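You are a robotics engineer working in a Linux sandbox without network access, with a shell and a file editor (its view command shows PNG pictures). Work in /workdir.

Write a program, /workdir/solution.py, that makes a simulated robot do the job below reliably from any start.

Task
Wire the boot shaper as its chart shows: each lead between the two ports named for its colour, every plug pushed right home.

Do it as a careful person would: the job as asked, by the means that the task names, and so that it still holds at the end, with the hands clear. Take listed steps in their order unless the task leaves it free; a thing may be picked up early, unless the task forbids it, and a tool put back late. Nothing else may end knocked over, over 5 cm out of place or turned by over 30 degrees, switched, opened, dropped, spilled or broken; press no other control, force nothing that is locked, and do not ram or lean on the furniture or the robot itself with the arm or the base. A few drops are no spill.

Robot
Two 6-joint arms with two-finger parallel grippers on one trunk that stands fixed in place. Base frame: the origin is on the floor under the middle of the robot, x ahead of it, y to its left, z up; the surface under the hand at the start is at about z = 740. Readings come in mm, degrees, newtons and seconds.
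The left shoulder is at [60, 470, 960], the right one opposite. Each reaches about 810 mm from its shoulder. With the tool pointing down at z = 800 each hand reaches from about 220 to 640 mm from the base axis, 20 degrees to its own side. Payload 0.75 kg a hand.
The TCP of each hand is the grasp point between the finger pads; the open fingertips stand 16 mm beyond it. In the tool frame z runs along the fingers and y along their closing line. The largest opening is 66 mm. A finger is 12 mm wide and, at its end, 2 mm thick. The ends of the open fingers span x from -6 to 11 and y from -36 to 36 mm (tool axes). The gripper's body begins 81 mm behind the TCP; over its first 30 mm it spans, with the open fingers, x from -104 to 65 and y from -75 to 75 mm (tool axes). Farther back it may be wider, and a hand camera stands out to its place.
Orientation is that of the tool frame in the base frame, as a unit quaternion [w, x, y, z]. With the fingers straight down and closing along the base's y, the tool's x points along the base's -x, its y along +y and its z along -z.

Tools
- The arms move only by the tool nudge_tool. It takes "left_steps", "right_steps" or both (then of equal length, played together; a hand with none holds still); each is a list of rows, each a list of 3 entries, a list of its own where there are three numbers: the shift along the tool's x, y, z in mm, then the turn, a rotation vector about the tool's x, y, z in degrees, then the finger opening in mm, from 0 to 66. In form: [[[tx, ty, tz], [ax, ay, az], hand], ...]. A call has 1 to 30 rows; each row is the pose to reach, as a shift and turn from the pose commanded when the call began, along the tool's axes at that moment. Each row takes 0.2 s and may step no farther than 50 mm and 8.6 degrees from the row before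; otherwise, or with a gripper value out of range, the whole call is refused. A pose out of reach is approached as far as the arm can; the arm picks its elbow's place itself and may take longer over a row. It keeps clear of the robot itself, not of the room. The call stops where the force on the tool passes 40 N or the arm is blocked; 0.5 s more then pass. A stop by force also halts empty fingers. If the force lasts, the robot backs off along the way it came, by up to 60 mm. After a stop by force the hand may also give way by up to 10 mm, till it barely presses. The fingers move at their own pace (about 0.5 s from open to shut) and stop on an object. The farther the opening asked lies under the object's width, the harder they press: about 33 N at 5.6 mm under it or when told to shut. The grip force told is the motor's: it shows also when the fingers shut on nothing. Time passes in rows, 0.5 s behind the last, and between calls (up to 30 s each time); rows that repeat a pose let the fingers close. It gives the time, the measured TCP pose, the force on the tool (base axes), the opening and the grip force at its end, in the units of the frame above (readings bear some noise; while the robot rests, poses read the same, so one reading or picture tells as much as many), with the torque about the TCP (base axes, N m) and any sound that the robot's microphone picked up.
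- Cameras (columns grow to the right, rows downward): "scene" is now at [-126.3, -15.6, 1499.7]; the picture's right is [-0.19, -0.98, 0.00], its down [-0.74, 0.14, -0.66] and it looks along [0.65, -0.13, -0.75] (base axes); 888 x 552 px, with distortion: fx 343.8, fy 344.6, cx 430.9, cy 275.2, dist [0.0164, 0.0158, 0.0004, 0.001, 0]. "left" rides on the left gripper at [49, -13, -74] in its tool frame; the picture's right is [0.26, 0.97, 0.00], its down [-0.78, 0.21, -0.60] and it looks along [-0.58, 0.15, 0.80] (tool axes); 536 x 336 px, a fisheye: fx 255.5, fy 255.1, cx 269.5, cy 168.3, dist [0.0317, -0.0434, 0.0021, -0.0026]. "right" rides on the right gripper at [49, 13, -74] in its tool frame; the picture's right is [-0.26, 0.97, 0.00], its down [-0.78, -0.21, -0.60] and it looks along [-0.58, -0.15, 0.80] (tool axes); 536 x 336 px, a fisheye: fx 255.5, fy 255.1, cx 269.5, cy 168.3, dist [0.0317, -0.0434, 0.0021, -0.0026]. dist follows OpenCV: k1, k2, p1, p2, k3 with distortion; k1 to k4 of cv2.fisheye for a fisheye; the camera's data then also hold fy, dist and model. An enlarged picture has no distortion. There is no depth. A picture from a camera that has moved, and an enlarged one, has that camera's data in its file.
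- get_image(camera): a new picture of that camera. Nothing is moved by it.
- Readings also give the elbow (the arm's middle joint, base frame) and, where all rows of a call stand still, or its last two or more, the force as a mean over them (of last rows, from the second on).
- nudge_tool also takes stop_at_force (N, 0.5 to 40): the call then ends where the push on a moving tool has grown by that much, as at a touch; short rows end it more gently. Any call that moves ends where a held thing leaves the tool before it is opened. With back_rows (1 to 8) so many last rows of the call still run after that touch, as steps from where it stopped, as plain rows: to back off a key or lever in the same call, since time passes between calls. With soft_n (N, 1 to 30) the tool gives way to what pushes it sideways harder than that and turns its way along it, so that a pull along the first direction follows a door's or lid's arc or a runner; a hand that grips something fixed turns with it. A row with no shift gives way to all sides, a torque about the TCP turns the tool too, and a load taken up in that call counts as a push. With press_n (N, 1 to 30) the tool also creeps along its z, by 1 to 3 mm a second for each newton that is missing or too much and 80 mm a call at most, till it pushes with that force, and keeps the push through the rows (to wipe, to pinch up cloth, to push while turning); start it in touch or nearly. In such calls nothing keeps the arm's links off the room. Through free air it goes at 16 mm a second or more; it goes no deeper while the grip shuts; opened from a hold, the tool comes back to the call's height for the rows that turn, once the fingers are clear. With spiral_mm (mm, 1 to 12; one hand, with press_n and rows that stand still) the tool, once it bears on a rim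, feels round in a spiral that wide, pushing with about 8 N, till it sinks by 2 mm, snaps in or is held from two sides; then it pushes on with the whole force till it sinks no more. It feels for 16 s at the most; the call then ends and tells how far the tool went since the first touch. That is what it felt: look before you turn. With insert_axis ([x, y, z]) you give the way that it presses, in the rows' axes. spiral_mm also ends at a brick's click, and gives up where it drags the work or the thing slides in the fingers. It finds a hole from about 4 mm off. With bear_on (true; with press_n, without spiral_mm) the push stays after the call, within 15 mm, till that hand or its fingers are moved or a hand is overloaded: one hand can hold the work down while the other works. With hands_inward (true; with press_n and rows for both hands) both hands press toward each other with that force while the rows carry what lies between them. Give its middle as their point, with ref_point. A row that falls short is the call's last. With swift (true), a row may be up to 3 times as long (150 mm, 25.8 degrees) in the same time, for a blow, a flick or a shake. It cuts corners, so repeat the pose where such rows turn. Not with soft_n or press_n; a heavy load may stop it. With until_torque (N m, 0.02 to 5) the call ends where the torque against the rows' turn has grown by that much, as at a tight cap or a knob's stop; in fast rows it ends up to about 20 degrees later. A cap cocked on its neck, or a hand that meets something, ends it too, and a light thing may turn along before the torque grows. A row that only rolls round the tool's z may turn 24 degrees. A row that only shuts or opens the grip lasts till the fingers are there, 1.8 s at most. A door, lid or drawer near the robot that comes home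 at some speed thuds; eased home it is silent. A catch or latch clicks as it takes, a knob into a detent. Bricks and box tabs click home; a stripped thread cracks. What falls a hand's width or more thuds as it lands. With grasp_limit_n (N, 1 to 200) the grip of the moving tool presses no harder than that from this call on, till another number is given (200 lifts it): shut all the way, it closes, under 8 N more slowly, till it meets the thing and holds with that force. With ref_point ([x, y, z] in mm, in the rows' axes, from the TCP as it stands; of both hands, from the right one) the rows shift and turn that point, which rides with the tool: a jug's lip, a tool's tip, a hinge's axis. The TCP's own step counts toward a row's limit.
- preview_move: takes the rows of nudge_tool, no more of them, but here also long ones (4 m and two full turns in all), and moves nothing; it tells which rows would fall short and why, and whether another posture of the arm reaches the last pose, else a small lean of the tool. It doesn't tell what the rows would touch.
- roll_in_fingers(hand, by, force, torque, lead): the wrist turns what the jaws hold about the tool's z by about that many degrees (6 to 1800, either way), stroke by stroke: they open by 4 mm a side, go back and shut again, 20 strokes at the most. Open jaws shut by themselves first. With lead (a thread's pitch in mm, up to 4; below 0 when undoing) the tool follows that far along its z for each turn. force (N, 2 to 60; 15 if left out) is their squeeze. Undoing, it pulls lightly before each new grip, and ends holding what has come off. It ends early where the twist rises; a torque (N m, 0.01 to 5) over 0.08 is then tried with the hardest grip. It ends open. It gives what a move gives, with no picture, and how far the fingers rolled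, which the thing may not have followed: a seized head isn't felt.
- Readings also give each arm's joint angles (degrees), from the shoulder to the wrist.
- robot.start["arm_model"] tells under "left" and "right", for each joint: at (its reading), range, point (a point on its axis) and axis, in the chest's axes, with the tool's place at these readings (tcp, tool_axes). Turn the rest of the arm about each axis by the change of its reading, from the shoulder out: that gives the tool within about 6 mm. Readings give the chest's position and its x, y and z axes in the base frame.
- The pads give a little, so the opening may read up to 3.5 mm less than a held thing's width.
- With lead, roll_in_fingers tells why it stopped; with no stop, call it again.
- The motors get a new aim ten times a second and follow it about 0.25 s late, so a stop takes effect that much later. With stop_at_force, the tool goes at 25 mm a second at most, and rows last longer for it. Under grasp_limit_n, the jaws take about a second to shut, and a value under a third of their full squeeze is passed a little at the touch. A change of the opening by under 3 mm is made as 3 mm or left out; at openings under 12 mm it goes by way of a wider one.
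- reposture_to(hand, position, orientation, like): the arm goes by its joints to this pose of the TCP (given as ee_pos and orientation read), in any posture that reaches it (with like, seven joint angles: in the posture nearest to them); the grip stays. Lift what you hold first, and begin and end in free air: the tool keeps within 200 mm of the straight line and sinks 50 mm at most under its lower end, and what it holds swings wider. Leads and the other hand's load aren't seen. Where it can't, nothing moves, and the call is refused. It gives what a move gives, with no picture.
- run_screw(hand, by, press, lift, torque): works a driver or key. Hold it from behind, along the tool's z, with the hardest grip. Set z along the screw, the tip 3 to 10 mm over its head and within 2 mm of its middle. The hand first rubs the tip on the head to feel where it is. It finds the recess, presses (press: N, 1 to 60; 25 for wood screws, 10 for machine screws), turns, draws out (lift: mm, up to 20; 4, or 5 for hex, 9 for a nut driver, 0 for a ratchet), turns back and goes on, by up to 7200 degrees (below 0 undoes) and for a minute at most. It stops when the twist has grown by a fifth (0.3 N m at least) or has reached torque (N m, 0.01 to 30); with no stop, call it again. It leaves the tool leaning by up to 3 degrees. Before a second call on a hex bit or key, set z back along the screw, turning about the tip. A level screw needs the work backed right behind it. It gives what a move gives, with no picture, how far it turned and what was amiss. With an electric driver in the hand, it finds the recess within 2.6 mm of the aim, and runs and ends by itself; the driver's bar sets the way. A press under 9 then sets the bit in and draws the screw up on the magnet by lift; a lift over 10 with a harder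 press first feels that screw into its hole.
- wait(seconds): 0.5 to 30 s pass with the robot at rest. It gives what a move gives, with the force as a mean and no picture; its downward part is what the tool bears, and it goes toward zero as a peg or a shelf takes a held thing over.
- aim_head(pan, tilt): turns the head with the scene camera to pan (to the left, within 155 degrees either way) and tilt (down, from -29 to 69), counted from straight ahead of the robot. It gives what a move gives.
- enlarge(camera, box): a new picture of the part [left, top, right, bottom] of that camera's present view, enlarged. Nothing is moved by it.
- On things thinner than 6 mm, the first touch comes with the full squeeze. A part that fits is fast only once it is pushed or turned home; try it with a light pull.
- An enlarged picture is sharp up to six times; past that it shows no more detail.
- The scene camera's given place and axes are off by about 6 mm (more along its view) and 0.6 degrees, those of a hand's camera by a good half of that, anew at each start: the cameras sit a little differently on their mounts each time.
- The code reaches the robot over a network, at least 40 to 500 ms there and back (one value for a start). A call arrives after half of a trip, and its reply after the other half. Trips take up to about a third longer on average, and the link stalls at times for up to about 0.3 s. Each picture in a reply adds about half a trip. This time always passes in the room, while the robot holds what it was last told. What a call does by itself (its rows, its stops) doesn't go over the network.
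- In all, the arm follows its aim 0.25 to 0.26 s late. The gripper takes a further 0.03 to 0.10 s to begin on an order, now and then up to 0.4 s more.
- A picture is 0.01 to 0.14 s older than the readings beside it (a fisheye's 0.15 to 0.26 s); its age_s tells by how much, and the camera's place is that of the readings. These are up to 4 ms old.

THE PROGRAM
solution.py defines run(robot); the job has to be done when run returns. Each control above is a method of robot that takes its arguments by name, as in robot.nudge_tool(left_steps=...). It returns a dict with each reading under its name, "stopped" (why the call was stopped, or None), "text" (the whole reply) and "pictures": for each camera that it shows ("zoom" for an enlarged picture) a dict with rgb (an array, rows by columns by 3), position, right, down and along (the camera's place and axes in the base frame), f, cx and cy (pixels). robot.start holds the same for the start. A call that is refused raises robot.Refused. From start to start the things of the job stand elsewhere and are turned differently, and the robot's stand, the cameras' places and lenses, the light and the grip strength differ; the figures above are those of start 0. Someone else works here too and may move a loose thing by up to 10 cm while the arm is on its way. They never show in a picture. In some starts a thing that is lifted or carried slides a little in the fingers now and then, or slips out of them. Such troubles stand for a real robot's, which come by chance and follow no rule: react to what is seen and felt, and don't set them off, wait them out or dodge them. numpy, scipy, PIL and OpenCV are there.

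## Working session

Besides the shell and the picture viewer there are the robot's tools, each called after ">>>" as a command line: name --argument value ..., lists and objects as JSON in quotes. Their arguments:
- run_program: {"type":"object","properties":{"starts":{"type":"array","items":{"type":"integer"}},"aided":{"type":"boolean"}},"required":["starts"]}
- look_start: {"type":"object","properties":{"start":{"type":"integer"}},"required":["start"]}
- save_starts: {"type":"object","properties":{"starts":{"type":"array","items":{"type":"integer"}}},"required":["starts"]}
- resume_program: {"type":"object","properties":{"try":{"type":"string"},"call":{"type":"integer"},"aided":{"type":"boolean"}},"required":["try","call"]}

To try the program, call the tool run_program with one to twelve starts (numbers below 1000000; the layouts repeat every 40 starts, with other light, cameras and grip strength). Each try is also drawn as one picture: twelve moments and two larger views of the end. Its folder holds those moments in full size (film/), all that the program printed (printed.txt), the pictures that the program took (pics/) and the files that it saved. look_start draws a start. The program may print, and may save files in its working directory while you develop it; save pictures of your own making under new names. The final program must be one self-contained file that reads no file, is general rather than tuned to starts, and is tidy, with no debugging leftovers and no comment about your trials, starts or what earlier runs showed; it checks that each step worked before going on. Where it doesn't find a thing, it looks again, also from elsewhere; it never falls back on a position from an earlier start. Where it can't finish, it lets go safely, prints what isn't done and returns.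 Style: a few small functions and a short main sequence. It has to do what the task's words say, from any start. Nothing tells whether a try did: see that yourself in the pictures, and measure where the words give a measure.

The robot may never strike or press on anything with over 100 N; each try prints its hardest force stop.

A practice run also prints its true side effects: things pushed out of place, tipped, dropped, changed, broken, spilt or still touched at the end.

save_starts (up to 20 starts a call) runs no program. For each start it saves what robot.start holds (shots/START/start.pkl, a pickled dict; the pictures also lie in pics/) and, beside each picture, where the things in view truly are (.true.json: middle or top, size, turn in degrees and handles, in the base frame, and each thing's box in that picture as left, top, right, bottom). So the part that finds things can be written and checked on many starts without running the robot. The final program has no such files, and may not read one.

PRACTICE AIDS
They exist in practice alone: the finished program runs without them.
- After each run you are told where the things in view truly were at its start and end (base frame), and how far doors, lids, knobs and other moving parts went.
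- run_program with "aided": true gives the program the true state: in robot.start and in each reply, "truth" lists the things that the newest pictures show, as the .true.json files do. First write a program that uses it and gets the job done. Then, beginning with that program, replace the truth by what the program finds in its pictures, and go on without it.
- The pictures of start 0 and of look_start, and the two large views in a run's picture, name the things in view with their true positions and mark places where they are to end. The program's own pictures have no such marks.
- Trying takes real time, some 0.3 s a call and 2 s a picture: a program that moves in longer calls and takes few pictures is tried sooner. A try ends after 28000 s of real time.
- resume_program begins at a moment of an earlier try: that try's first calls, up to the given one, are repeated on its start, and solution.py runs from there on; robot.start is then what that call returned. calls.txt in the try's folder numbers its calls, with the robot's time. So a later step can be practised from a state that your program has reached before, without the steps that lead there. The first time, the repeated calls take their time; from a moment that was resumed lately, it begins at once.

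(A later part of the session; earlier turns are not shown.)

View /workdir/tmp/a.png

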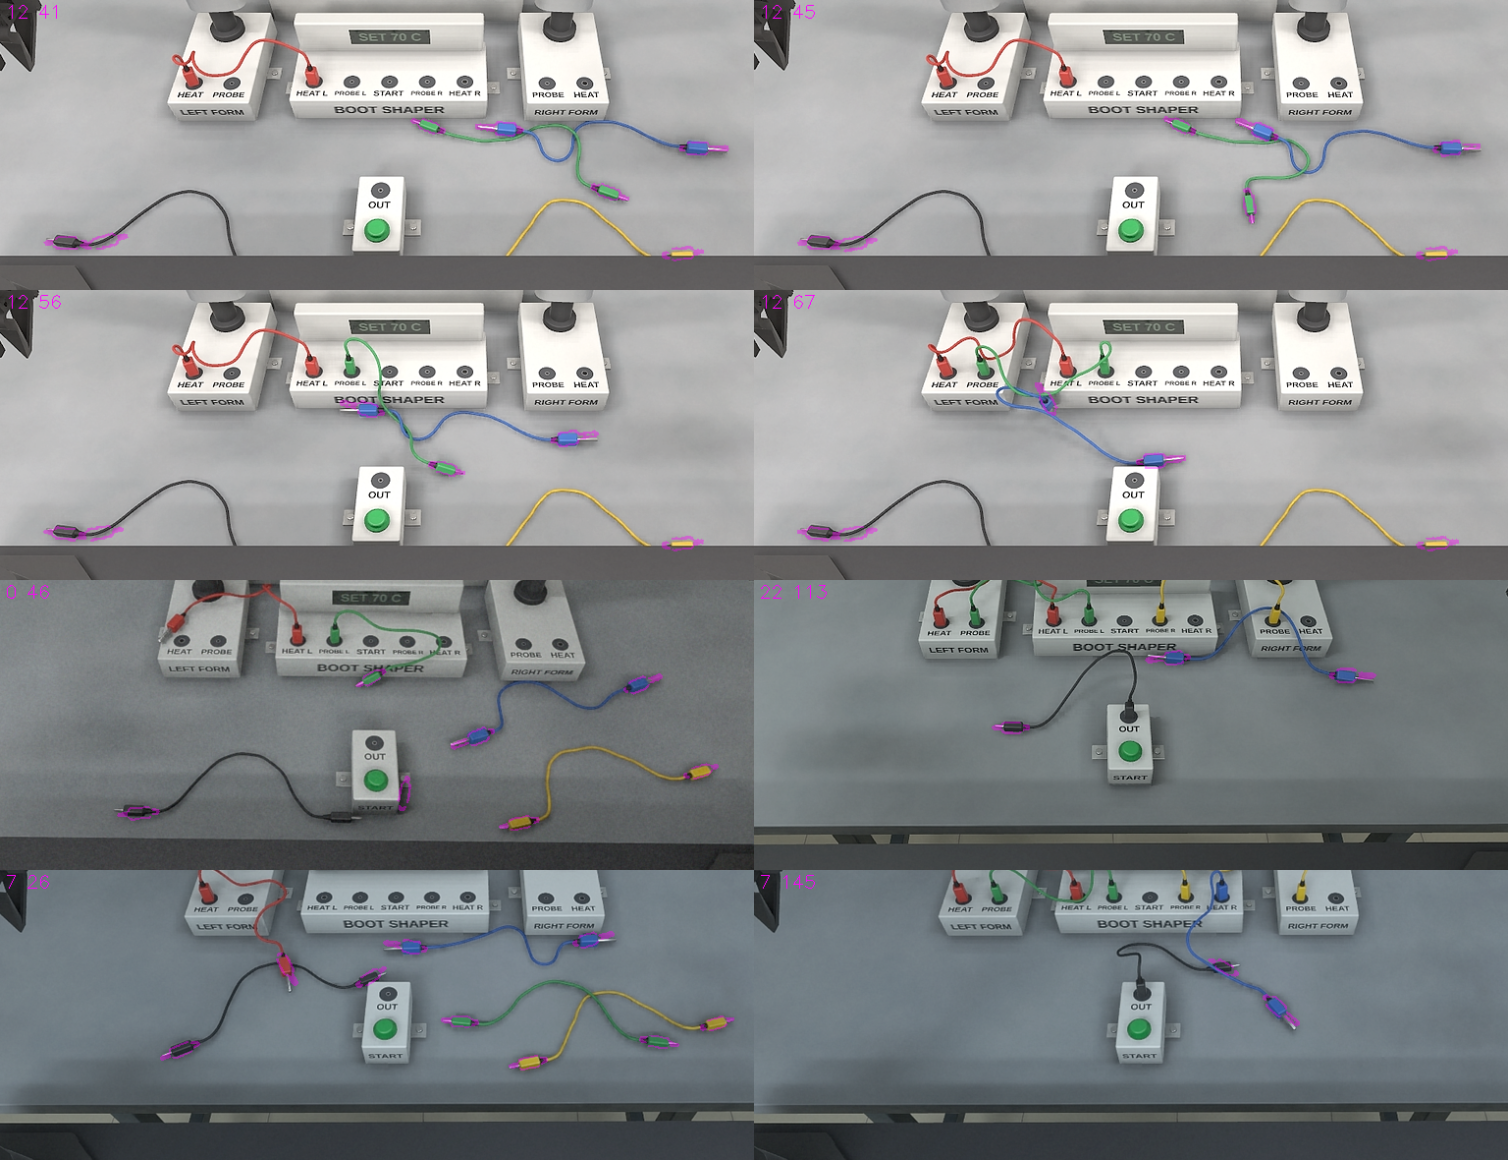

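```bash
cd /workdir; ls; ls src dev runs; wc -l src/*
```

```text
build.sh
dev
mk.sh
mont.py
pics
runs
shots
solution.py
src
start0
stats.py
tmp
dev:
base.py
cam.py
cat.py
fr.py
fr2.py
fr3.py
head.py
kin.py
log.py
mv.py
only.py
scenes.py
seg.sh
sum.py
t1.py
t10.py
t11.py
t12.py
t13.py
t14.py
t15.py
t16.py
t17.py
t18.py
t2.py
t3.py
t4.py
t5.py
t6.py
t7.py
t8.py
t9.py
viz.py
x1.py
x2.py
x3.py
x4.py
x5.py
x6.py
x_common.py
x_pick.py

runs:
002_start1
004_start0
005_start0
005_start1
006_start0
007_start0
008_start0
009_start0
010_start1
010_start22
010_start7
011_start0
012_start0
013_start0
014_start0
014_start22
014_start3
015_start22
016_start22
017_start22
018_start0
018_start12
018_start22
018_start7

src:
10_geometry.py
20_fit.py
30_seeing.py
40_arm.py
50_cell.py
60_plan.py
70_act.py
90_main.py
   96 src/10_geometry.py
  159 src/20_fit.py
   93 src/30_seeing.py
  170 src/40_arm.py
  128 src/50_cell.py
  175 src/60_plan.py
  122 src/70_act.py
   48 src/90_main.py
  991 total
```

```bash
cd /workdir; cat src/10_geometry.py src/20_fit.py src/30_seeing.py
```

```text
"""Wires the boot shaper: five leads, ten plugs, each pushed home in the port that the chart names.

Lengths are in mm. The rig's frame has its origin on the bench under the controller's START port.
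A plug's frame has its origin in the middle of its body, x along the pin and z out of its upper face.
"""
from functools import cache
from itertools import islice, pairwise, product

import cv2
import numpy as np
from scipy import ndimage
from scipy.spatial.transform import Rotation

BENCH = 740.0
DECK = 43.0
UP = np.array([0.0, 0.0, 1.0])
HANDS = ("left", "right")

PORTS = {"LEFT FORM HEAT": (-3, 293), "LEFT FORM PROBE": (-3, 237), "HEAT L": (0, 113), "PROBE L": (0, 56.5),
         "START": (0, 0), "PROBE R": (0, -56.5), "HEAT R": (0, -113), "RIGHT FORM PROBE": (-3, -237),
         "RIGHT FORM HEAT": (-3, -293), "START SWITCH OUT": (-190, 0)}
CHART = {"red": ("LEFT FORM HEAT", "HEAT L"), "green": ("LEFT FORM PROBE", "PROBE L"),
         "black": ("START SWITCH OUT", "START"), "yellow": ("RIGHT FORM PROBE", "PROBE R"),
         "blue": ("RIGHT FORM HEAT", "HEAT R")}
WIDTH = {"red": 15.0, "blue": 15.0, "green": 12.0, "yellow": 12.0, "black": 12.0}
PIN = {"red": 30.0, "blue": 30.0, "green": 14.0, "yellow": 14.0, "black": 14.0}
HALF_BODY = 14.0
DISC_RADIUS = 12.5

# The rig's solid parts as (x from, x to, y from, y to, height): controller, its display, the chart, the switch and
# its button; then on either side a form's base, its boot and the end of the bench, where other things are kept.
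SOLIDS = [(-37, 85, -145, 145, 41), (60, 90, -145, 145, 90), (165, 300, -215, 215, 330), (-280, -169, -30, 30, 41),
          (-266, -224, -21, 21, 68)]
SOLIDS += [(x0, x1, *sorted((side * y0, side * y1)), top) for side in (-1, 1)
           for x0, x1, y0, y1, top in ((-41, 149, 204, 325, 41), (62, 155, 205, 420, 245), (-400, 300, 540, 900, 130))]
BUTTON = (-245, 0, 62)
PLATFORM_EDGE, PLATFORM_TOP = 190.0, 845.0


# ---------------------------------------------------------------- geometry

def unit(v):
    return np.asarray(v, float) / np.linalg.norm(v)


def turn(vector):
    """Rotation matrix of a rotation vector in degrees."""
    return Rotation.from_rotvec(np.asarray(vector, float), degrees=True).as_matrix()


def turn_vector(R):
    return Rotation.from_matrix(R).as_rotvec(degrees=True)


def angle(a, b):
    return np.degrees(np.arccos(np.clip(unit(a) @ unit(b), -1, 1)))


def heading(degrees):
    return np.array([np.cos(np.radians(degrees)), np.sin(np.radians(degrees)), 0.0])


def axes(x, z):
    """The frame with this x axis whose z axis comes nearest to z."""
    x = unit(x)
    y = unit(np.cross(z, x))
    return np.column_stack([x, y, np.cross(x, y)])


class Pose:
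    def __init__(self, p=(0, 0, 0), R=np.eye(3)):
        self.p, self.R = np.array(p, float), np.array(R, float)

    def __call__(self, points):
        return self.p + np.asarray(points, float) @ self.R.T

    def __matmul__(self, other):
        return Pose(self(other.p), self.R @ other.R)

    @property
    def inv(self):
        return Pose(-self.p @ self.R, self.R.T)

    def shifted(self, by):
        return Pose(self.p + by, self.R)


def level(pose):
    """The pose of a plug laid flat."""
    return Pose(pose.p, axes(pose.R[:, 0] * [1, 1, 0], UP))


def clearance(points, boxes):
    """How far each point stays outside all boxes, which are given as pairs of corners."""
    points = np.asarray(points)[..., None, :]
    return np.maximum(boxes[:, 0] - points, points - boxes[:, 1]).max(-1).min(-1)


# ---------------------------------------------------------------- pictures and outline fitting

class View:
    """A picture with its camera."""

    def __init__(self, picture):
        u, _, v = np.linalg.svd(np.column_stack([picture["right"], picture["down"], picture["along"]]))
        self.pose = Pose(picture["position"], u @ v)
        self.rgb = np.asarray(picture["rgb"], np.float32)
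        self.f = np.array([picture["f"], picture.get("fy", picture["f"])])
        self.centre = np.array([picture["cx"], picture["cy"]])
        self.dist = np.asarray(picture.get("dist", np.zeros(5)), float)
        self.fisheye = picture.get("model") == "fisheye"

    def project(self, points):
        c = self.pose.inv(points)
        k = self.dist
        if self.fisheye:
            r = np.hypot(c[..., 0], c[..., 1]) + 1e-9
            a = np.minimum(np.arctan2(r, c[..., 2]), 1.5)
            xy = c[..., :2] * (a * np.polyval(np.r_[k[3::-1], 1], a * a) / r)[..., None]
        else:
            xy = c[..., :2] / np.maximum(c[..., 2:], 1e-3)
            x, y = xy[..., 0], xy[..., 1]
            r2 = x * x + y * y
            tangential = np.stack([2 * k[2] * x * y + k[3] * (r2 + 2 * x * x), k[2] * (r2 + 2 * y * y) + 2 * k[3] * x * y], -1)
            xy = xy * np.polyval([k[4], k[1], k[0], 1], r2)[..., None] + tangential
        return xy * self.f + self.centre

    def shows(self, uv, margin=1):
        size = np.array(self.rgb.shape[1::-1])
        return np.all((uv >= margin) & (uv <= size - 1 - margin), -1)

    def sample(self, uv):
        uv = np.clip(uv, -10, 5000).astype(np.float32)
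        return cv2.remap(self.rgb, uv[..., 0], uv[..., 1], cv2.INTER_CUBIC, borderMode=cv2.BORDER_REPLICATE).clip(0, 255)


def tint(rgb, colour):
    """How much of this colour the pixels have, in grey levels."""
    r, g, b = np.moveaxis(rgb, -1, 0)
    return {"red": r - np.maximum(g, b) - np.maximum(g - b, 0), "green": g - np.maximum(r, b),
            "blue": b - np.maximum(r, g), "yellow": np.minimum(r, g) - b, "black": -(r + g + b) / 3}[colour]


def lathe(*profile):
    a = np.linspace(0, 2 * np.pi, 32, endpoint=False)
    return np.array([(x, r * np.cos(t), r * np.sin(t)) for x, r in profile for t in a])


def plug_shape(colour):
    """Convex parts of a plug, each with the colour that tells it from its ground (None for metal)."""
    corner, half, tip = 2.5, WIDTH[colour] / 2, HALF_BODY + PIN[colour]
    ball = np.array([unit(v) for v in product((0, 0.3, 0.6, 1), repeat=3) if max(v) == 1]) * corner
    body = np.vstack([(ball + np.array([HALF_BODY, half, half]) - corner) * s for s in product((-1, 1), repeat=3)])
    radius, blunt = (3.15, 1.7) if PIN[colour] > 20 else (1.7, 0.7)
    return [(body, colour), (lathe((HALF_BODY, radius), (tip - 2, radius), (tip, blunt)), None),
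            (lathe((-HALF_BODY, 4.0), (-HALF_BODY - 10, 2.6)), "black")]


def finger_shape(gap, length=30.0):
    """The last stretch of both fingers in the tool's frame."""
    wedge = [(3.2 + s * (5.1 + flare * d), gap / 2 + y + swell * d, 16 - d) for s in (-1, 1) for d in (0, length)
             for y, flare, swell in ((0.0, 0.31, 0.07), (3.3, 0.18, 0.5))]
    return [(np.array(wedge) * [1, s, 1], "black") for s in (-1, 1)]


DISC = [(lathe((0, DISC_RADIUS), (0, DISC_RADIUS))[:32] @ turn([0, 90, 0]).T, "black")]


def hull(view, points):
    uv = view.project(points).astype(np.float32)
    order = cv2.convexHull(uv, clockwise=False, returnPoints=False).ravel()
    return order, uv[order]


def outline(view, shape, pose, hiding=()):
    """Points on the shape's visible outline (shape's frame), their normals in the picture and their parts."""
    hulls = [hull(view, pose(part)) for part, _ in shape]
    covers = [uv for _, uv in hulls] + [hull(view, part)[1] for part in hiding]
    rows = []
    for k, (order, uv) in enumerate(hulls):
        corners = shape[k][0][np.r_[order, order[0]]]
        sides = np.roll(uv, -1, 0) - uv
        length = np.linalg.norm(sides, axis=1) + 1e-9
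        ends = np.r_[0, np.cumsum(length)]
        for s in np.linspace(0, ends[-1], 110, endpoint=False):
            i = np.searchsorted(ends, s, side="right") - 1
            t = (s - ends[i]) / length[i]
            at = uv[i] + t * sides[i]
            if all(cv2.pointPolygonTest(c, (float(at[0]), float(at[1])), True) < -1.5 for j, c in enumerate(covers) if j != k):
                rows.append(np.r_[corners[i] + t * (corners[i + 1] - corners[i]), sides[i, ::-1] * [1, -1] / length[i], k])
    rows = np.array(rows).reshape(-1, 6)
    rows = rows[view.shows(view.project(pose(rows[:, :3])), 3)]
    return rows[:, :3], rows[:, 3:5], rows[:, 5].astype(int)


def edge_profiles(view, uv, normals, colours, offsets):
    """Edge strength, 0 to 1, along each normal."""
    along = normals[:, ::-1] * [1, -1]
    line = uv[:, None] + offsets[:, None] * normals[:, None]
    rgb = sum(view.sample(line + s * along[:, None]) for s in (-1.5, 0, 1.5)) / 3
    level = ndimage.gaussian_filter1d(rgb.max(2), 4, axis=1) + 25
    slope = np.zeros(line.shape[:2])
    for colour in set(colours):
        rows = np.array([c == colour for c in colours])
        fall = -ndimage.gaussian_filter1d(tint(rgb[rows], colour or "black"), 1.6, axis=1, order=1)
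        slope[rows] = np.maximum(fall, 0) if colour else np.abs(fall)
    slope /= level
    return slope / (ndimage.maximum_filter1d(slope, 9, axis=1) + 0.008)


def moved(pose, step):
    return pose @ Pose(step[:3], turn(step[3:]))


def fit(view, shape, guess, spread, hiding=(), keep=None):
    """Moves the shape, within about spread (shifts and turns in its frame), onto the picture's edges.

    Returns its pose and, for each part, the share of its outline that lies on an edge.
    """
    spread = np.asarray(spread, float)
    state, shares = np.zeros(6), np.zeros(len(shape))
    random = np.random.default_rng(0)
    for starts, reach, blurs in ((150, 70, (8, 5, 3, 2, 1.2)), (20, 16, (3, 2, 1.2)), (1, 8, (1.2, 0.8))):
        pose = moved(guess, state * spread)
        points, normals, parts = outline(view, shape, pose, hiding)
        if keep is not None:
            kept = keep(points)
            points, normals, parts = points[kept], normals[kept], parts[kept]
        if len(points) < 12:
            return guess, np.zeros(len(shape))
        uv = view.project(pose(points))
        J = np.column_stack([((view.project(moved(guess, (state + 0.01 * e) * spread)(points)) - uv) * normals).sum(1) * 100
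                             for e in np.eye(6)])
        offsets = np.arange(-reach, reach + 0.1, 0.5)
        strength = edge_profiles(view, uv, normals, [shape[k][1] for k in parts], offsets)
        index = np.arange(len(points))
        steps = random.normal(size=(starts, 6)) * random.random((starts, 1)) * (1.3 if reach > 20 else 0.2)
        steps[0] = 0

        def cell(steps):
            return np.clip(np.round((steps @ J.T + reach) * 2).astype(int), 0, len(offsets) - 1)

        for blur in blurs:
            mass = ndimage.gaussian_filter1d(strength ** 3, 2 * blur, axis=1, mode="constant") + 1e-6
            aim = ndimage.gaussian_filter1d(strength ** 3 * offsets, 2 * blur, axis=1, mode="constant") / mass
            for _ in range(5):
                at = cell(steps)
                weight = mass[index, at] / blur
                normal = np.einsum("sk,ki,kj->sij", weight, J, J, optimize=True) + np.eye(6)
                steps = np.linalg.solve(normal, ((weight * aim[index, at]) @ J - state)[..., None])[..., 0]
        found = ndimage.maximum_filter1d(strength, 3, axis=1)[index, cell(steps)]
        best = np.argmax((found ** 2).sum(1) - 1.5 * ((state + steps) ** 2).sum(1))
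        state = state + steps[best]
        shares = np.array([(found[best][parts == k] > 0.5).sum() / max((parts == k).sum(), 1) for k in range(len(shape))])
    return moved(guess, state * spread), shares


# ---------------------------------------------------------------- finding the rig and the plugs

def match_rig(view, guess, spread, ports, samples=20000):
    """Searches round guess for the rig's pose that lays these ports on dark discs.

    Returns the pose and each disc's contrast. The search turns the rig about the first port.
    """
    grey = np.log(ndimage.gaussian_filter(view.rgb.mean(2), 0.7) + 8)
    middles = np.array([(*PORTS[name], DECK) for name in ports])
    rings = np.array([radius * heading(a) for radius in (8, 17) for a in range(0, 360, 60)])
    points = (middles[:, None] - middles[0] + rings).reshape(-1, 3)
    pivot, random = guess @ Pose(middles[0]), np.random.default_rng(0)
    states = random.normal(size=(samples, 6))
    for stir in (0.15, 0.08, 0.04, 0.02, 0.0):
        steps = states * spread
        uv = view.project(pivot(steps[:, None, :3] + points @ turn(steps[:, 3:]).transpose(0, 2, 1)))
        seen = ndimage.map_coordinates(grey, [uv[..., 1], uv[..., 0]], order=1, mode="nearest")
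        inner, outer = np.moveaxis(np.sort(seen.reshape(len(states), -1, 2, 6)), 2, 0)
        contrast = (outer[..., 1:4].mean(-1) - inner[..., 3:].mean(-1)) * (outer[..., 1] > inner[..., 4])
        contrast *= view.shows(uv).reshape(len(states), -1, 12).all(-1)
        best = np.argsort(0.02 * (states ** 2).sum(1) - np.tanh(2 * contrast).sum(1))[:100]
        found = moved(pivot, steps[best[0]]) @ Pose(-middles[0]), contrast[best[0]]
        states = np.vstack([states[best], np.repeat(states[best], 30, 0) + stir * random.normal(size=(3000, 6))])
    return found


def strength(rgb, colour):
    """How plainly each pixel has this colour, whatever the light."""
    top = rgb.max(-1) + 20
    return -0.6 * np.log(top) - np.ptp(rgb, axis=-1) / top if colour == "black" else tint(rgb, colour) / top


def top_view(view, low, high, z):
    """The picture as a map of the plane at height z, a pixel to a millimetre, with x down its rows."""
    x, y = np.meshgrid(np.arange(low[0], high[0]), np.arange(low[1], high[1]), indexing="ij")
    return ndimage.gaussian_filter(view.sample(view.project(np.dstack([x, y, np.full(x.shape, z)]))), (1, 1, 0))


def spot_plugs(view, colour, low, high, z):
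    """Poses of what looks like a lying plug of this colour at height z, the likeliest first."""
    rgb = top_view(view, low, high, z)
    paint, dark = strength(rgb, colour), strength(rgb, "black")
    paint = np.maximum(paint - np.median(paint), 0)
    core = cv2.erode(paint, cv2.getStructuringElement(cv2.MORPH_ELLIPSE, (8, 8)))
    core = ndimage.gaussian_filter(core - ndimage.grey_opening(core, 27), 2.5)
    peaks = np.argwhere((core == ndimage.maximum_filter(core, 15)) & (core > 0.06))
    shifts = np.array(list(product(range(-6, 7, 2), repeat=2)))
    turns = np.array([turn(UP * a)[:2, :2].T for a in range(0, 360, 6)])
    flank, spots = WIDTH[colour] / 2 + 7, []

    def probe(image, xs, ys):
        at = (peak + shifts)[:, None, None] + np.array(list(product(xs, ys)), float) @ turns
        return ndimage.map_coordinates(image, np.moveaxis(at, -1, 0), order=1, mode="nearest")

    for peak in peaks:
        body = probe(paint, (-10, -4, 4, 10), (-3.5, 0, 3.5))
        sides = [np.median(probe(paint, (-12, 0, 12), (s * flank,)), -1) for s in (-1, 1)]
        ground = (sides[0] + sides[1] + probe(paint, (21,), (-5, 5)).mean(-1)) / 3
        relief = probe(dark, (-18, -21), (0,)).mean(-1) - probe(dark, (18, 21), (-2, 2)).mean(-1)
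        cable = probe(paint, (-29,), (-4, -2, 0, 2, 4)).max(-1) - probe(paint, (31,), (-4, -2, 0, 2, 4)).max(-1)
        score = ((body.mean(-1) + body.min(-1)) / 2 - ground) * (1 + np.clip(relief, -0.3, 0.3) + cable)
        i, j = np.unravel_index(score.argmax(), score.shape)
        spots.append((score[i, j], Pose([*(peak + shifts[i] + low), z], turn(UP * 6 * j))))
    spots.sort(key=lambda spot: -spot[0])
    return [(score, pose) for k, (score, pose) in enumerate(spots)
            if score > 0.15 and all(np.linalg.norm(pose.p - other.p) > (30 if score < 0.6 * better else 16) for better, other in spots[:k])]


def seek(view, shape, guesses, hiding, radius=45):
    """Slides the shape's outline at each guess over the picture; returns the poses that match, the best first."""
    rgb = cv2.pyrDown(view.rgb)
    clear = np.ones(rgb.shape[:2], np.float32)
    for part in hiding:
        cv2.fillConvexPoly(clear, (hull(view, part)[1] / 2).astype(np.int32), 0)
    fields = []
    for _, colour in shape:
        paint = strength(rgb, colour or "black")
        fall = -ndimage.gaussian_filter(paint, 1, (0, 1)) - 1j * ndimage.gaussian_filter(paint, 1, (1, 0))
        fall *= cv2.erode(clear, np.ones((5, 5))) / (np.abs(fall) + 0.02)
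        fields.append(np.pad(fall if colour else fall ** 2, radius))
    found = []
    for guess in guesses:
        points, normals, parts = outline(view, shape, guess)
        score = np.zeros((2 * radius + 1, 2 * radius + 1))
        for (u, v), normal, k in zip((view.project(guess(points)) / 2).astype(int), normals @ (1, -1j), parts):
            window = fields[k][v:v + 2 * radius + 1, u:u + 2 * radius + 1]
            score += (window * normal).real if shape[k][1] else 0.7 * (window * normal ** 2).real
        shift = 2 * (np.array(np.unravel_index(score.argmax(), score.shape))[::-1] - radius)
        depth = view.pose.inv(guess.p)[2]
        found.append((score.max(), guess.shifted(view.pose.R[:, :2] @ (shift * depth / view.f))))
    return [pose for _, pose in sorted(found, key=lambda match: -match[0])]
```

```bash
cd /workdir; cat src/40_arm.py src/50_cell.py
```

```text
# ---------------------------------------------------------------- the arms

SHOULDERS = {"left": np.array([60.0, 470.0, 960.0]), "right": np.array([60.0, -470.0, 960.0])}
UPPER_ARM, FOREARM, HAND_LENGTH = np.array([59.55, 0.0, 300.0]), 300.0, 199.8
JOINT_RANGES = np.array([(-170, 170), (-95, 66), (25, 160), (-168, 168), (14, 118), (-168, 168)])
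JOINT_PLAY = np.array([0.14, 1.1, 0.35, 0.12, 0.2, 0.12])
JOINT_STIFFNESS = np.array([3.0, 3.3, 6.5, 1.3, 2.2, 1.0])  # N m to a degree


def about(axis, degrees):
    c, s, R = np.cos(np.radians(degrees)), np.sin(np.radians(degrees)), np.eye(3)
    i, j = (axis + 1) % 3, (axis + 2) % 3
    R[i, i], R[i, j], R[j, i], R[j, j] = c, -s, s, c
    return R


def forward(hand, q):
    upper = about(2, q[0]) @ about(1, q[1])
    fore = upper @ about(1, q[2] - 90)
    R = fore @ about(0, q[3]) @ about(1, q[4]) @ about(0, q[5]) @ about(1, 90)
    return Pose(SHOULDERS[hand] + upper @ UPPER_ARM + FOREARM * fore[:, 0] + HAND_LENGTH * R[:, 2], R)


def inverse(hand, pose):
    """Joint angles for a tool pose, elbow up and wrist bent one way; None out of reach."""
    x, y, z = pose.p - HAND_LENGTH * pose.R[:, 2] - SHOULDERS[hand]
    out, upper = np.hypot(x, y), np.linalg.norm(UPPER_ARM)
    span = np.hypot(out, z)
    cosine = (upper ** 2 + span ** 2 - FOREARM ** 2) / (2 * upper * span)
    if abs(cosine) > 1:
        return None
    lean = np.arctan2(out, z) - np.arccos(cosine)
    waist, shoulder, fore = np.degrees([np.arctan2(y, x), lean - np.arctan2(UPPER_ARM[0], UPPER_ARM[2]),
                                        np.arctan2(out - upper * np.sin(lean), z - upper * np.cos(lean))])
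    M = (about(2, waist) @ about(1, fore - 90)).T @ pose.R @ about(1, -90)
    wrist = np.degrees([np.arctan2(M[1, 0], -M[2, 0]), np.arccos(np.clip(M[0, 0], -1, 1)), np.arctan2(M[0, 1], M[0, 2])])
    return np.r_[waist, shoulder, fore - shoulder, wrist]


def between(a, b, t):
    return Pose(a.p + t * (b.p - a.p), a.R @ turn(t * turn_vector(a.R.T @ b.R)))


def rows_between(hand, a, b, step):
    """Joint angles from a to b, so close that the tool goes at most step mm and 8 degrees each time."""
    for count in range(1, 400):
        rows = np.linspace(a, b, count + 1)
        poses = (forward(hand, q) for q in rows)
        if all(np.linalg.norm(n.p - m.p) < step and np.trace(m.R.T @ n.R) > 2.981 for m, n in pairwise(poses)):
            break
    return list(rows[1:])


def levers(hand, q):
    """How far the TCP goes for a degree of each joint."""
    return np.array([forward(hand, q + 0.01 * e).p - forward(hand, q).p for e in np.eye(6)]) * 100


def reach(hand, q, point):
    """These joint angles with the wrist's kept and the others changed to bring the TCP to the point."""
    for _ in range(4):
        J = levers(hand, q)[:3]
        q = q + np.r_[np.linalg.solve(J @ J.T + 0.3 * np.eye(3), J @ (point - forward(hand, q).p)), 0, 0, 0]
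        q = np.clip(q, *JOINT_RANGES.T)
    return q


def route_over(hand, a, b, height):
    """Joint angles that lift the TCP to this height, take it straight across as the wrist turns, and lower it."""
    start, end = forward(hand, a).p, forward(hand, b).p
    knots = np.array([(*start, 0), (*start[:2], max(start[2], height), 0), (*end[:2], max(end[2], height), 1), (*end, 1)])
    scale = np.r_[np.full(3, 1 / 25), np.abs(b - a).max() / 6]
    rows = [row for m, n in pairwise(knots) for row in np.linspace(m, n, int(np.linalg.norm((n - m) * scale) + 1.99))[1:]]
    return [reach(hand, a + row[3] * (b - a), row[:3]) for row in rows[:-1]] + [b]


class Trouble(Exception):
    """A step did not work."""


class Arm:
    """One arm. Its joints sag and trail their commands, so each move leads them by what was last seen of that."""

    def __init__(self, robot, hand):
        self.robot, self.hand = robot, hand
        self.read(robot.start)
        self.aim, self.opening = self.joints, self.gap
        self.sag, self.camera_error = np.zeros(6), np.zeros(3)

    def read(self, reply):
        w, x, y, z = reply[self.hand + "_orientation"]
        self.pose = Pose(reply[self.hand + "_ee_pos"], Rotation.from_quat([x, y, z, w]).as_matrix())
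        self.joints = inverse(self.hand, self.pose)
        self.gap = reply[self.hand + "_finger_gap"]
        self.reply = reply

    def command(self, aims, step=40.0, **options):
        """Plays joint commands in rows of at most step mm. False if a call was stopped."""
        rows = [row for a, b in zip([self.aim, *aims], aims) for row in rows_between(self.hand, a, b, step)]
        rows += rows[-1:] * 2
        for first in range(0, len(rows), 30):
            origin = forward(self.hand, self.aim).inv
            poses = [origin @ forward(self.hand, q) for q in rows[first:first + 30]]
            steps = [[pose.p.tolist(), turn_vector(pose.R).tolist(), float(self.opening)] for pose in poses]
            self.read(self.robot.nudge_tool(**{self.hand + "_steps": steps}, **options))
            if self.reply["stopped"]:
                self.aim = self.joints
                return False
            self.aim = rows[first:first + 30][-1]
        return True

    def follow(self, route, step=40.0, free=True, **options):
        """Moves through these joint angles. In free air it must get there; otherwise it may end at a touch."""
        aims, play = [], self.aim - self.joints - self.sag
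        for last, q in pairwise([self.joints, *route]):
            moving = np.abs(q - last) > 0.06
            play = np.where(moving, np.sign(q - last) * JOINT_PLAY, play)
            aims.append(q + self.sag + play)
        through = self.command(aims, step, **options)
        if free:
            if not through or np.linalg.norm(self.pose.p - forward(self.hand, route[-1]).p) > 35:
                raise Trouble(f"the {self.hand} arm was held up: {self.reply['stopped']}")
            self.sag = np.clip(self.sag + 0.7 * moving * (route[-1] - self.joints), -2.5, 2.5)

    def glide(self, goal, step=20.0, **options):
        """Moves the tool straight to goal."""
        count = int(np.linalg.norm(goal.p - self.pose.p) / step) + 1
        route = [inverse(self.hand, between(self.pose, goal, t)) for t in np.linspace(0, 1, count + 1)[1:]]
        if any(q is None for q in route):
            raise Trouble(f"out of the {self.hand} arm's reach")
        self.follow(route, **options)

    def push(self, pose, force):
        """Bears on what is at this pose with this force, leading each joint by what it yields to its share."""
        q = inverse(self.hand, pose)
        if q is None:
            raise Trouble(f"out of the {self.hand} arm's reach")
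        torques = np.degrees(levers(self.hand, q) @ force) / 1000
        self.command([q + self.sag + torques / JOINT_STIFFNESS + JOINT_PLAY * np.tanh(3 * torques)], step=15.0)

    def relax(self):
        self.command([self.joints + self.sag])

    def settle(self, pose):
        """Commands the pose outright, which is close by, so that the command is known again."""
        like = self.reply[self.hand + "_joint angles"]
        orientation = np.roll(Rotation.from_matrix(pose.R).as_quat(), 1).tolist()
        self.read(self.robot.reposture_to(hand=self.hand, position=pose.p.tolist(), orientation=orientation, like=like))
        self.aim = inverse(self.hand, pose)

    def grip(self, opening):
        self.opening = opening
        self.command([self.aim])

    def look(self, box=(150, 0, 390, 260)):
        view = View(self.robot.enlarge(camera=self.hand, box=list(box))["pictures"]["zoom"])
        view.pose = view.pose.shifted(-self.pose.R @ self.camera_error)
        return view

    def fingers(self):
        return [self.pose(part) for part, _ in finger_shape(self.gap, 50.0)]

    def calibrate(self):
        """Finds how the camera sits, from where it shows the open fingertips."""
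        view, shape = self.look((70, 0, 470, 250)), finger_shape(self.gap)
        tries = [fit(view, shape, self.pose @ Pose(shift), (3, 3, 3, 0.3, 0.3, 0.3), keep=lambda points: points[:, 2] > -12)
                 for shift in (np.zeros(3), *4 * np.eye(3), *-4 * np.eye(3))]
        self.camera_error = self.pose.inv(max(tries, key=lambda found: found[1].sum())[0].p)


# ---------------------------------------------------------------- what is known of the bench

AHEAD = Pose((540, 50, BENCH))


def hand_points(opening):
    """Points all over the hand, in the tool's frame, and the extra room that each should have."""
    fingers = [(3 + sx * (5 + 0.35 * d), sy * (opening / 2 + y), 16 - d) for d in (0, 10, 22, 36, 50, 70)
               for y in (0, 3 + min(0.45 * d, 20)) for sx in (-1, 1) for sy in (-1, 1)]
    rail, mount = ((-24, 24), (-76, 76), (-100, -74)), ((-112, -20), (-23, 23), (-135, -92))
    camera, wrist = ((42, 66), (-26, 26), (-96, -70)), ((-32, 32), (-32, 32), (-210, -100))
    body = [point for block in (rail, mount, camera, wrist)
            for point in product(*(np.linspace(a, b, (b - a) // 33 + 2) for a, b in block))]
    return np.array(fingers + body), np.r_[np.zeros(len(fingers)), np.full(len(body), 5.0)]


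def parking(hand):
    return Pose((300, np.sign(SHOULDERS[hand][1]) * 440, 1040), axes((-1, 0, 0), -UP))


def ray_gap(view, a, b):
    """How far point b lies from the line of sight to point a."""
    return np.linalg.norm(np.cross(unit(a - view.pose.p), b - view.pose.p))


class Cell:
    """The arms, the rig, the plugs that stand in ports or are home there, and those last seen lying about."""

    def __init__(self, robot):
        self.robot = robot
        self.arms = {hand: Arm(robot, hand) for hand in HANDS}
        self.rig, self.view, self.frame = AHEAD, None, None
        self.standing, self.home = {}, set()
        self.loose = {colour: [] for colour in CHART}
        self.misses, self.failures = [], []

    def port(self, name):
        return self.rig @ Pose((*PORTS[name], DECK))

    def open_ports(self, colour):
        return [name for name in CHART[colour] if name not in self.standing]

    def boxes(self, but=None):
        """The obstacles in the rig's frame, but for a plug that stands in this port."""
        posts = [(x - 8, x + 8, y - 8, y + 8, DECK + 55) for name, (x, y) in PORTS.items() if name in self.standing and name != but]
        return np.array([((x0, y0, -99), (x1, y1, top)) for x0, x1, y0, y1, top in SOLIDS + posts])

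    def room(self, points, boxes):
        """How far each point stays off these boxes and the robot's platform."""
        platform = np.maximum(points[..., 0] - PLATFORM_EDGE, points[..., 2] - PLATFORM_TOP)
        return np.minimum(clearance(self.rig.inv(points), boxes), platform)

    def travel(self, arm, goal, load=None):
        """Takes the tool to goal over the obstacles; with a load, whose far end is this point, slowly and low."""
        target, boxes = inverse(arm.hand, goal), self.boxes()
        if target is None:
            raise Trouble(f"out of the {arm.hand} arm's reach")
        points = np.vstack([hand_points(arm.opening)[0], np.zeros(3) if load is None else load])

        def cost(height):
            rooms = np.array([self.room(forward(arm.hand, q)(points), boxes).min() for q in routes[height]])
            return 3 * (np.maximum(25 - rooms, 0) ** 2).sum() + height

        routes = {height: route_over(arm.hand, arm.joints, target, height) for height in range(920 if load is None else 840, 1030, 25)}
        arm.follow(routes[min(routes, key=cost)], step=45.0)

    def park(self, arm):
        pose = parking(arm.hand)
        if np.linalg.norm(arm.pose.p - pose.p) > 30:
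            sag = arm.sag
            self.travel(arm, pose)
            arm.settle(pose)
            arm.sag = sag

    def find_rig(self):
        for pan, tilt in ((0, 55), (-12, 48), (12, 48)):
            self.robot.aim_head(pan=pan, tilt=tilt)
            view = View(self.robot.get_image(camera="scene")["pictures"]["scene"])
            self.rig, contrasts = match_rig(view, AHEAD, (60, 100, 0, 0, 0, 3), sorted(PORTS, key=lambda name: name != "START"))
            if (contrasts > 0.2).sum() >= 7:
                corners = view.project([(x, self.rig.p[1] + y, BENCH) for x in (PLATFORM_EDGE, self.rig.p[0] + 110) for y in (-560, 560)])
                self.frame = np.r_[corners.min(0).clip(0), np.minimum(corners.max(0), view.rgb.shape[1::-1])].astype(int).tolist()
                return
        raise Trouble("the boot shaper was not found")

    def survey(self):
        """Looks over the bench from the head, with the arms out of the way."""
        for arm in self.arms.values():
            self.park(arm)
        first, self.view = self.view is None, View(self.robot.enlarge(camera="scene", box=self.frame)["pictures"]["zoom"])
        if first:
            self.rig = match_rig(self.view, self.rig, (4, 4, 0, 0, 0, 1), list(PORTS))[0]
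        for colour in CHART:
            self.loose[colour] = self.plugs_in(self.view, colour)

    def plugs_in(self, view, colour):
        """The loose plugs of this colour in a picture of the bench."""
        wanted = len(self.open_ports(colour))
        if not wanted:
            return []
        low, high = (int(max(PLATFORM_EDGE - 30, self.rig.p[0] - 360)), int(self.rig.p[1] - 540)), (int(self.rig.p[0] + 110), int(self.rig.p[1] + 540))
        fixed = [(self.port(name)((0, 0, z)), 18) for name in self.standing for z in (5, 20, 35)]
        fixed += [(self.port(name).p, 16) for name in PORTS if colour == "black"] + [(self.rig(BUTTON), 26)]
        found = []
        for score, pose in spot_plugs(view, colour, low, high, BENCH + WIDTH[colour] / 2):
            if self.rig.inv(pose.p)[0] < -328 or any(ray_gap(view, pose.p, point) < radius for point, radius in fixed):
                continue
            on_deck = pose.shifted((view.pose.p - pose.p) * DECK / (view.pose.p[2] - pose.p[2]))
            if clearance(self.rig.inv(on_deck.p - 12 * UP), self.boxes()) < -2:
                pose = on_deck
            if clearance(self.rig.inv(pose.p), self.boxes()) > -4:
                misses = sum(name == colour and np.linalg.norm(pose.p - point) < 20 for name, point in self.misses)
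                found.append((score * 0.6 ** misses, pose))
        return [pose for score, pose in sorted(found, key=lambda spot: -spot[0]) if score > 0.25][:wanted]

    def search(self, colour):
        """Looks with the hands' cameras where the platform and the switch hide the bench from the head."""
        side = np.sign(sum(PORTS[name][1] for name in CHART[colour]) or 1)
        for y in side * np.array([400, 200, -200, -400]):
            arm = self.arms["left" if y > 0 else "right"]
            self.travel(arm, Pose((300, y, 930), axes((0, np.sign(y), 0), -UP)))
            self.loose[colour] = self.plugs_in(arm.look((90, 0, 450, 230)), colour)
            if self.loose[colour]:
                break
            if abs(y) < 300:
                self.park(arm)
```

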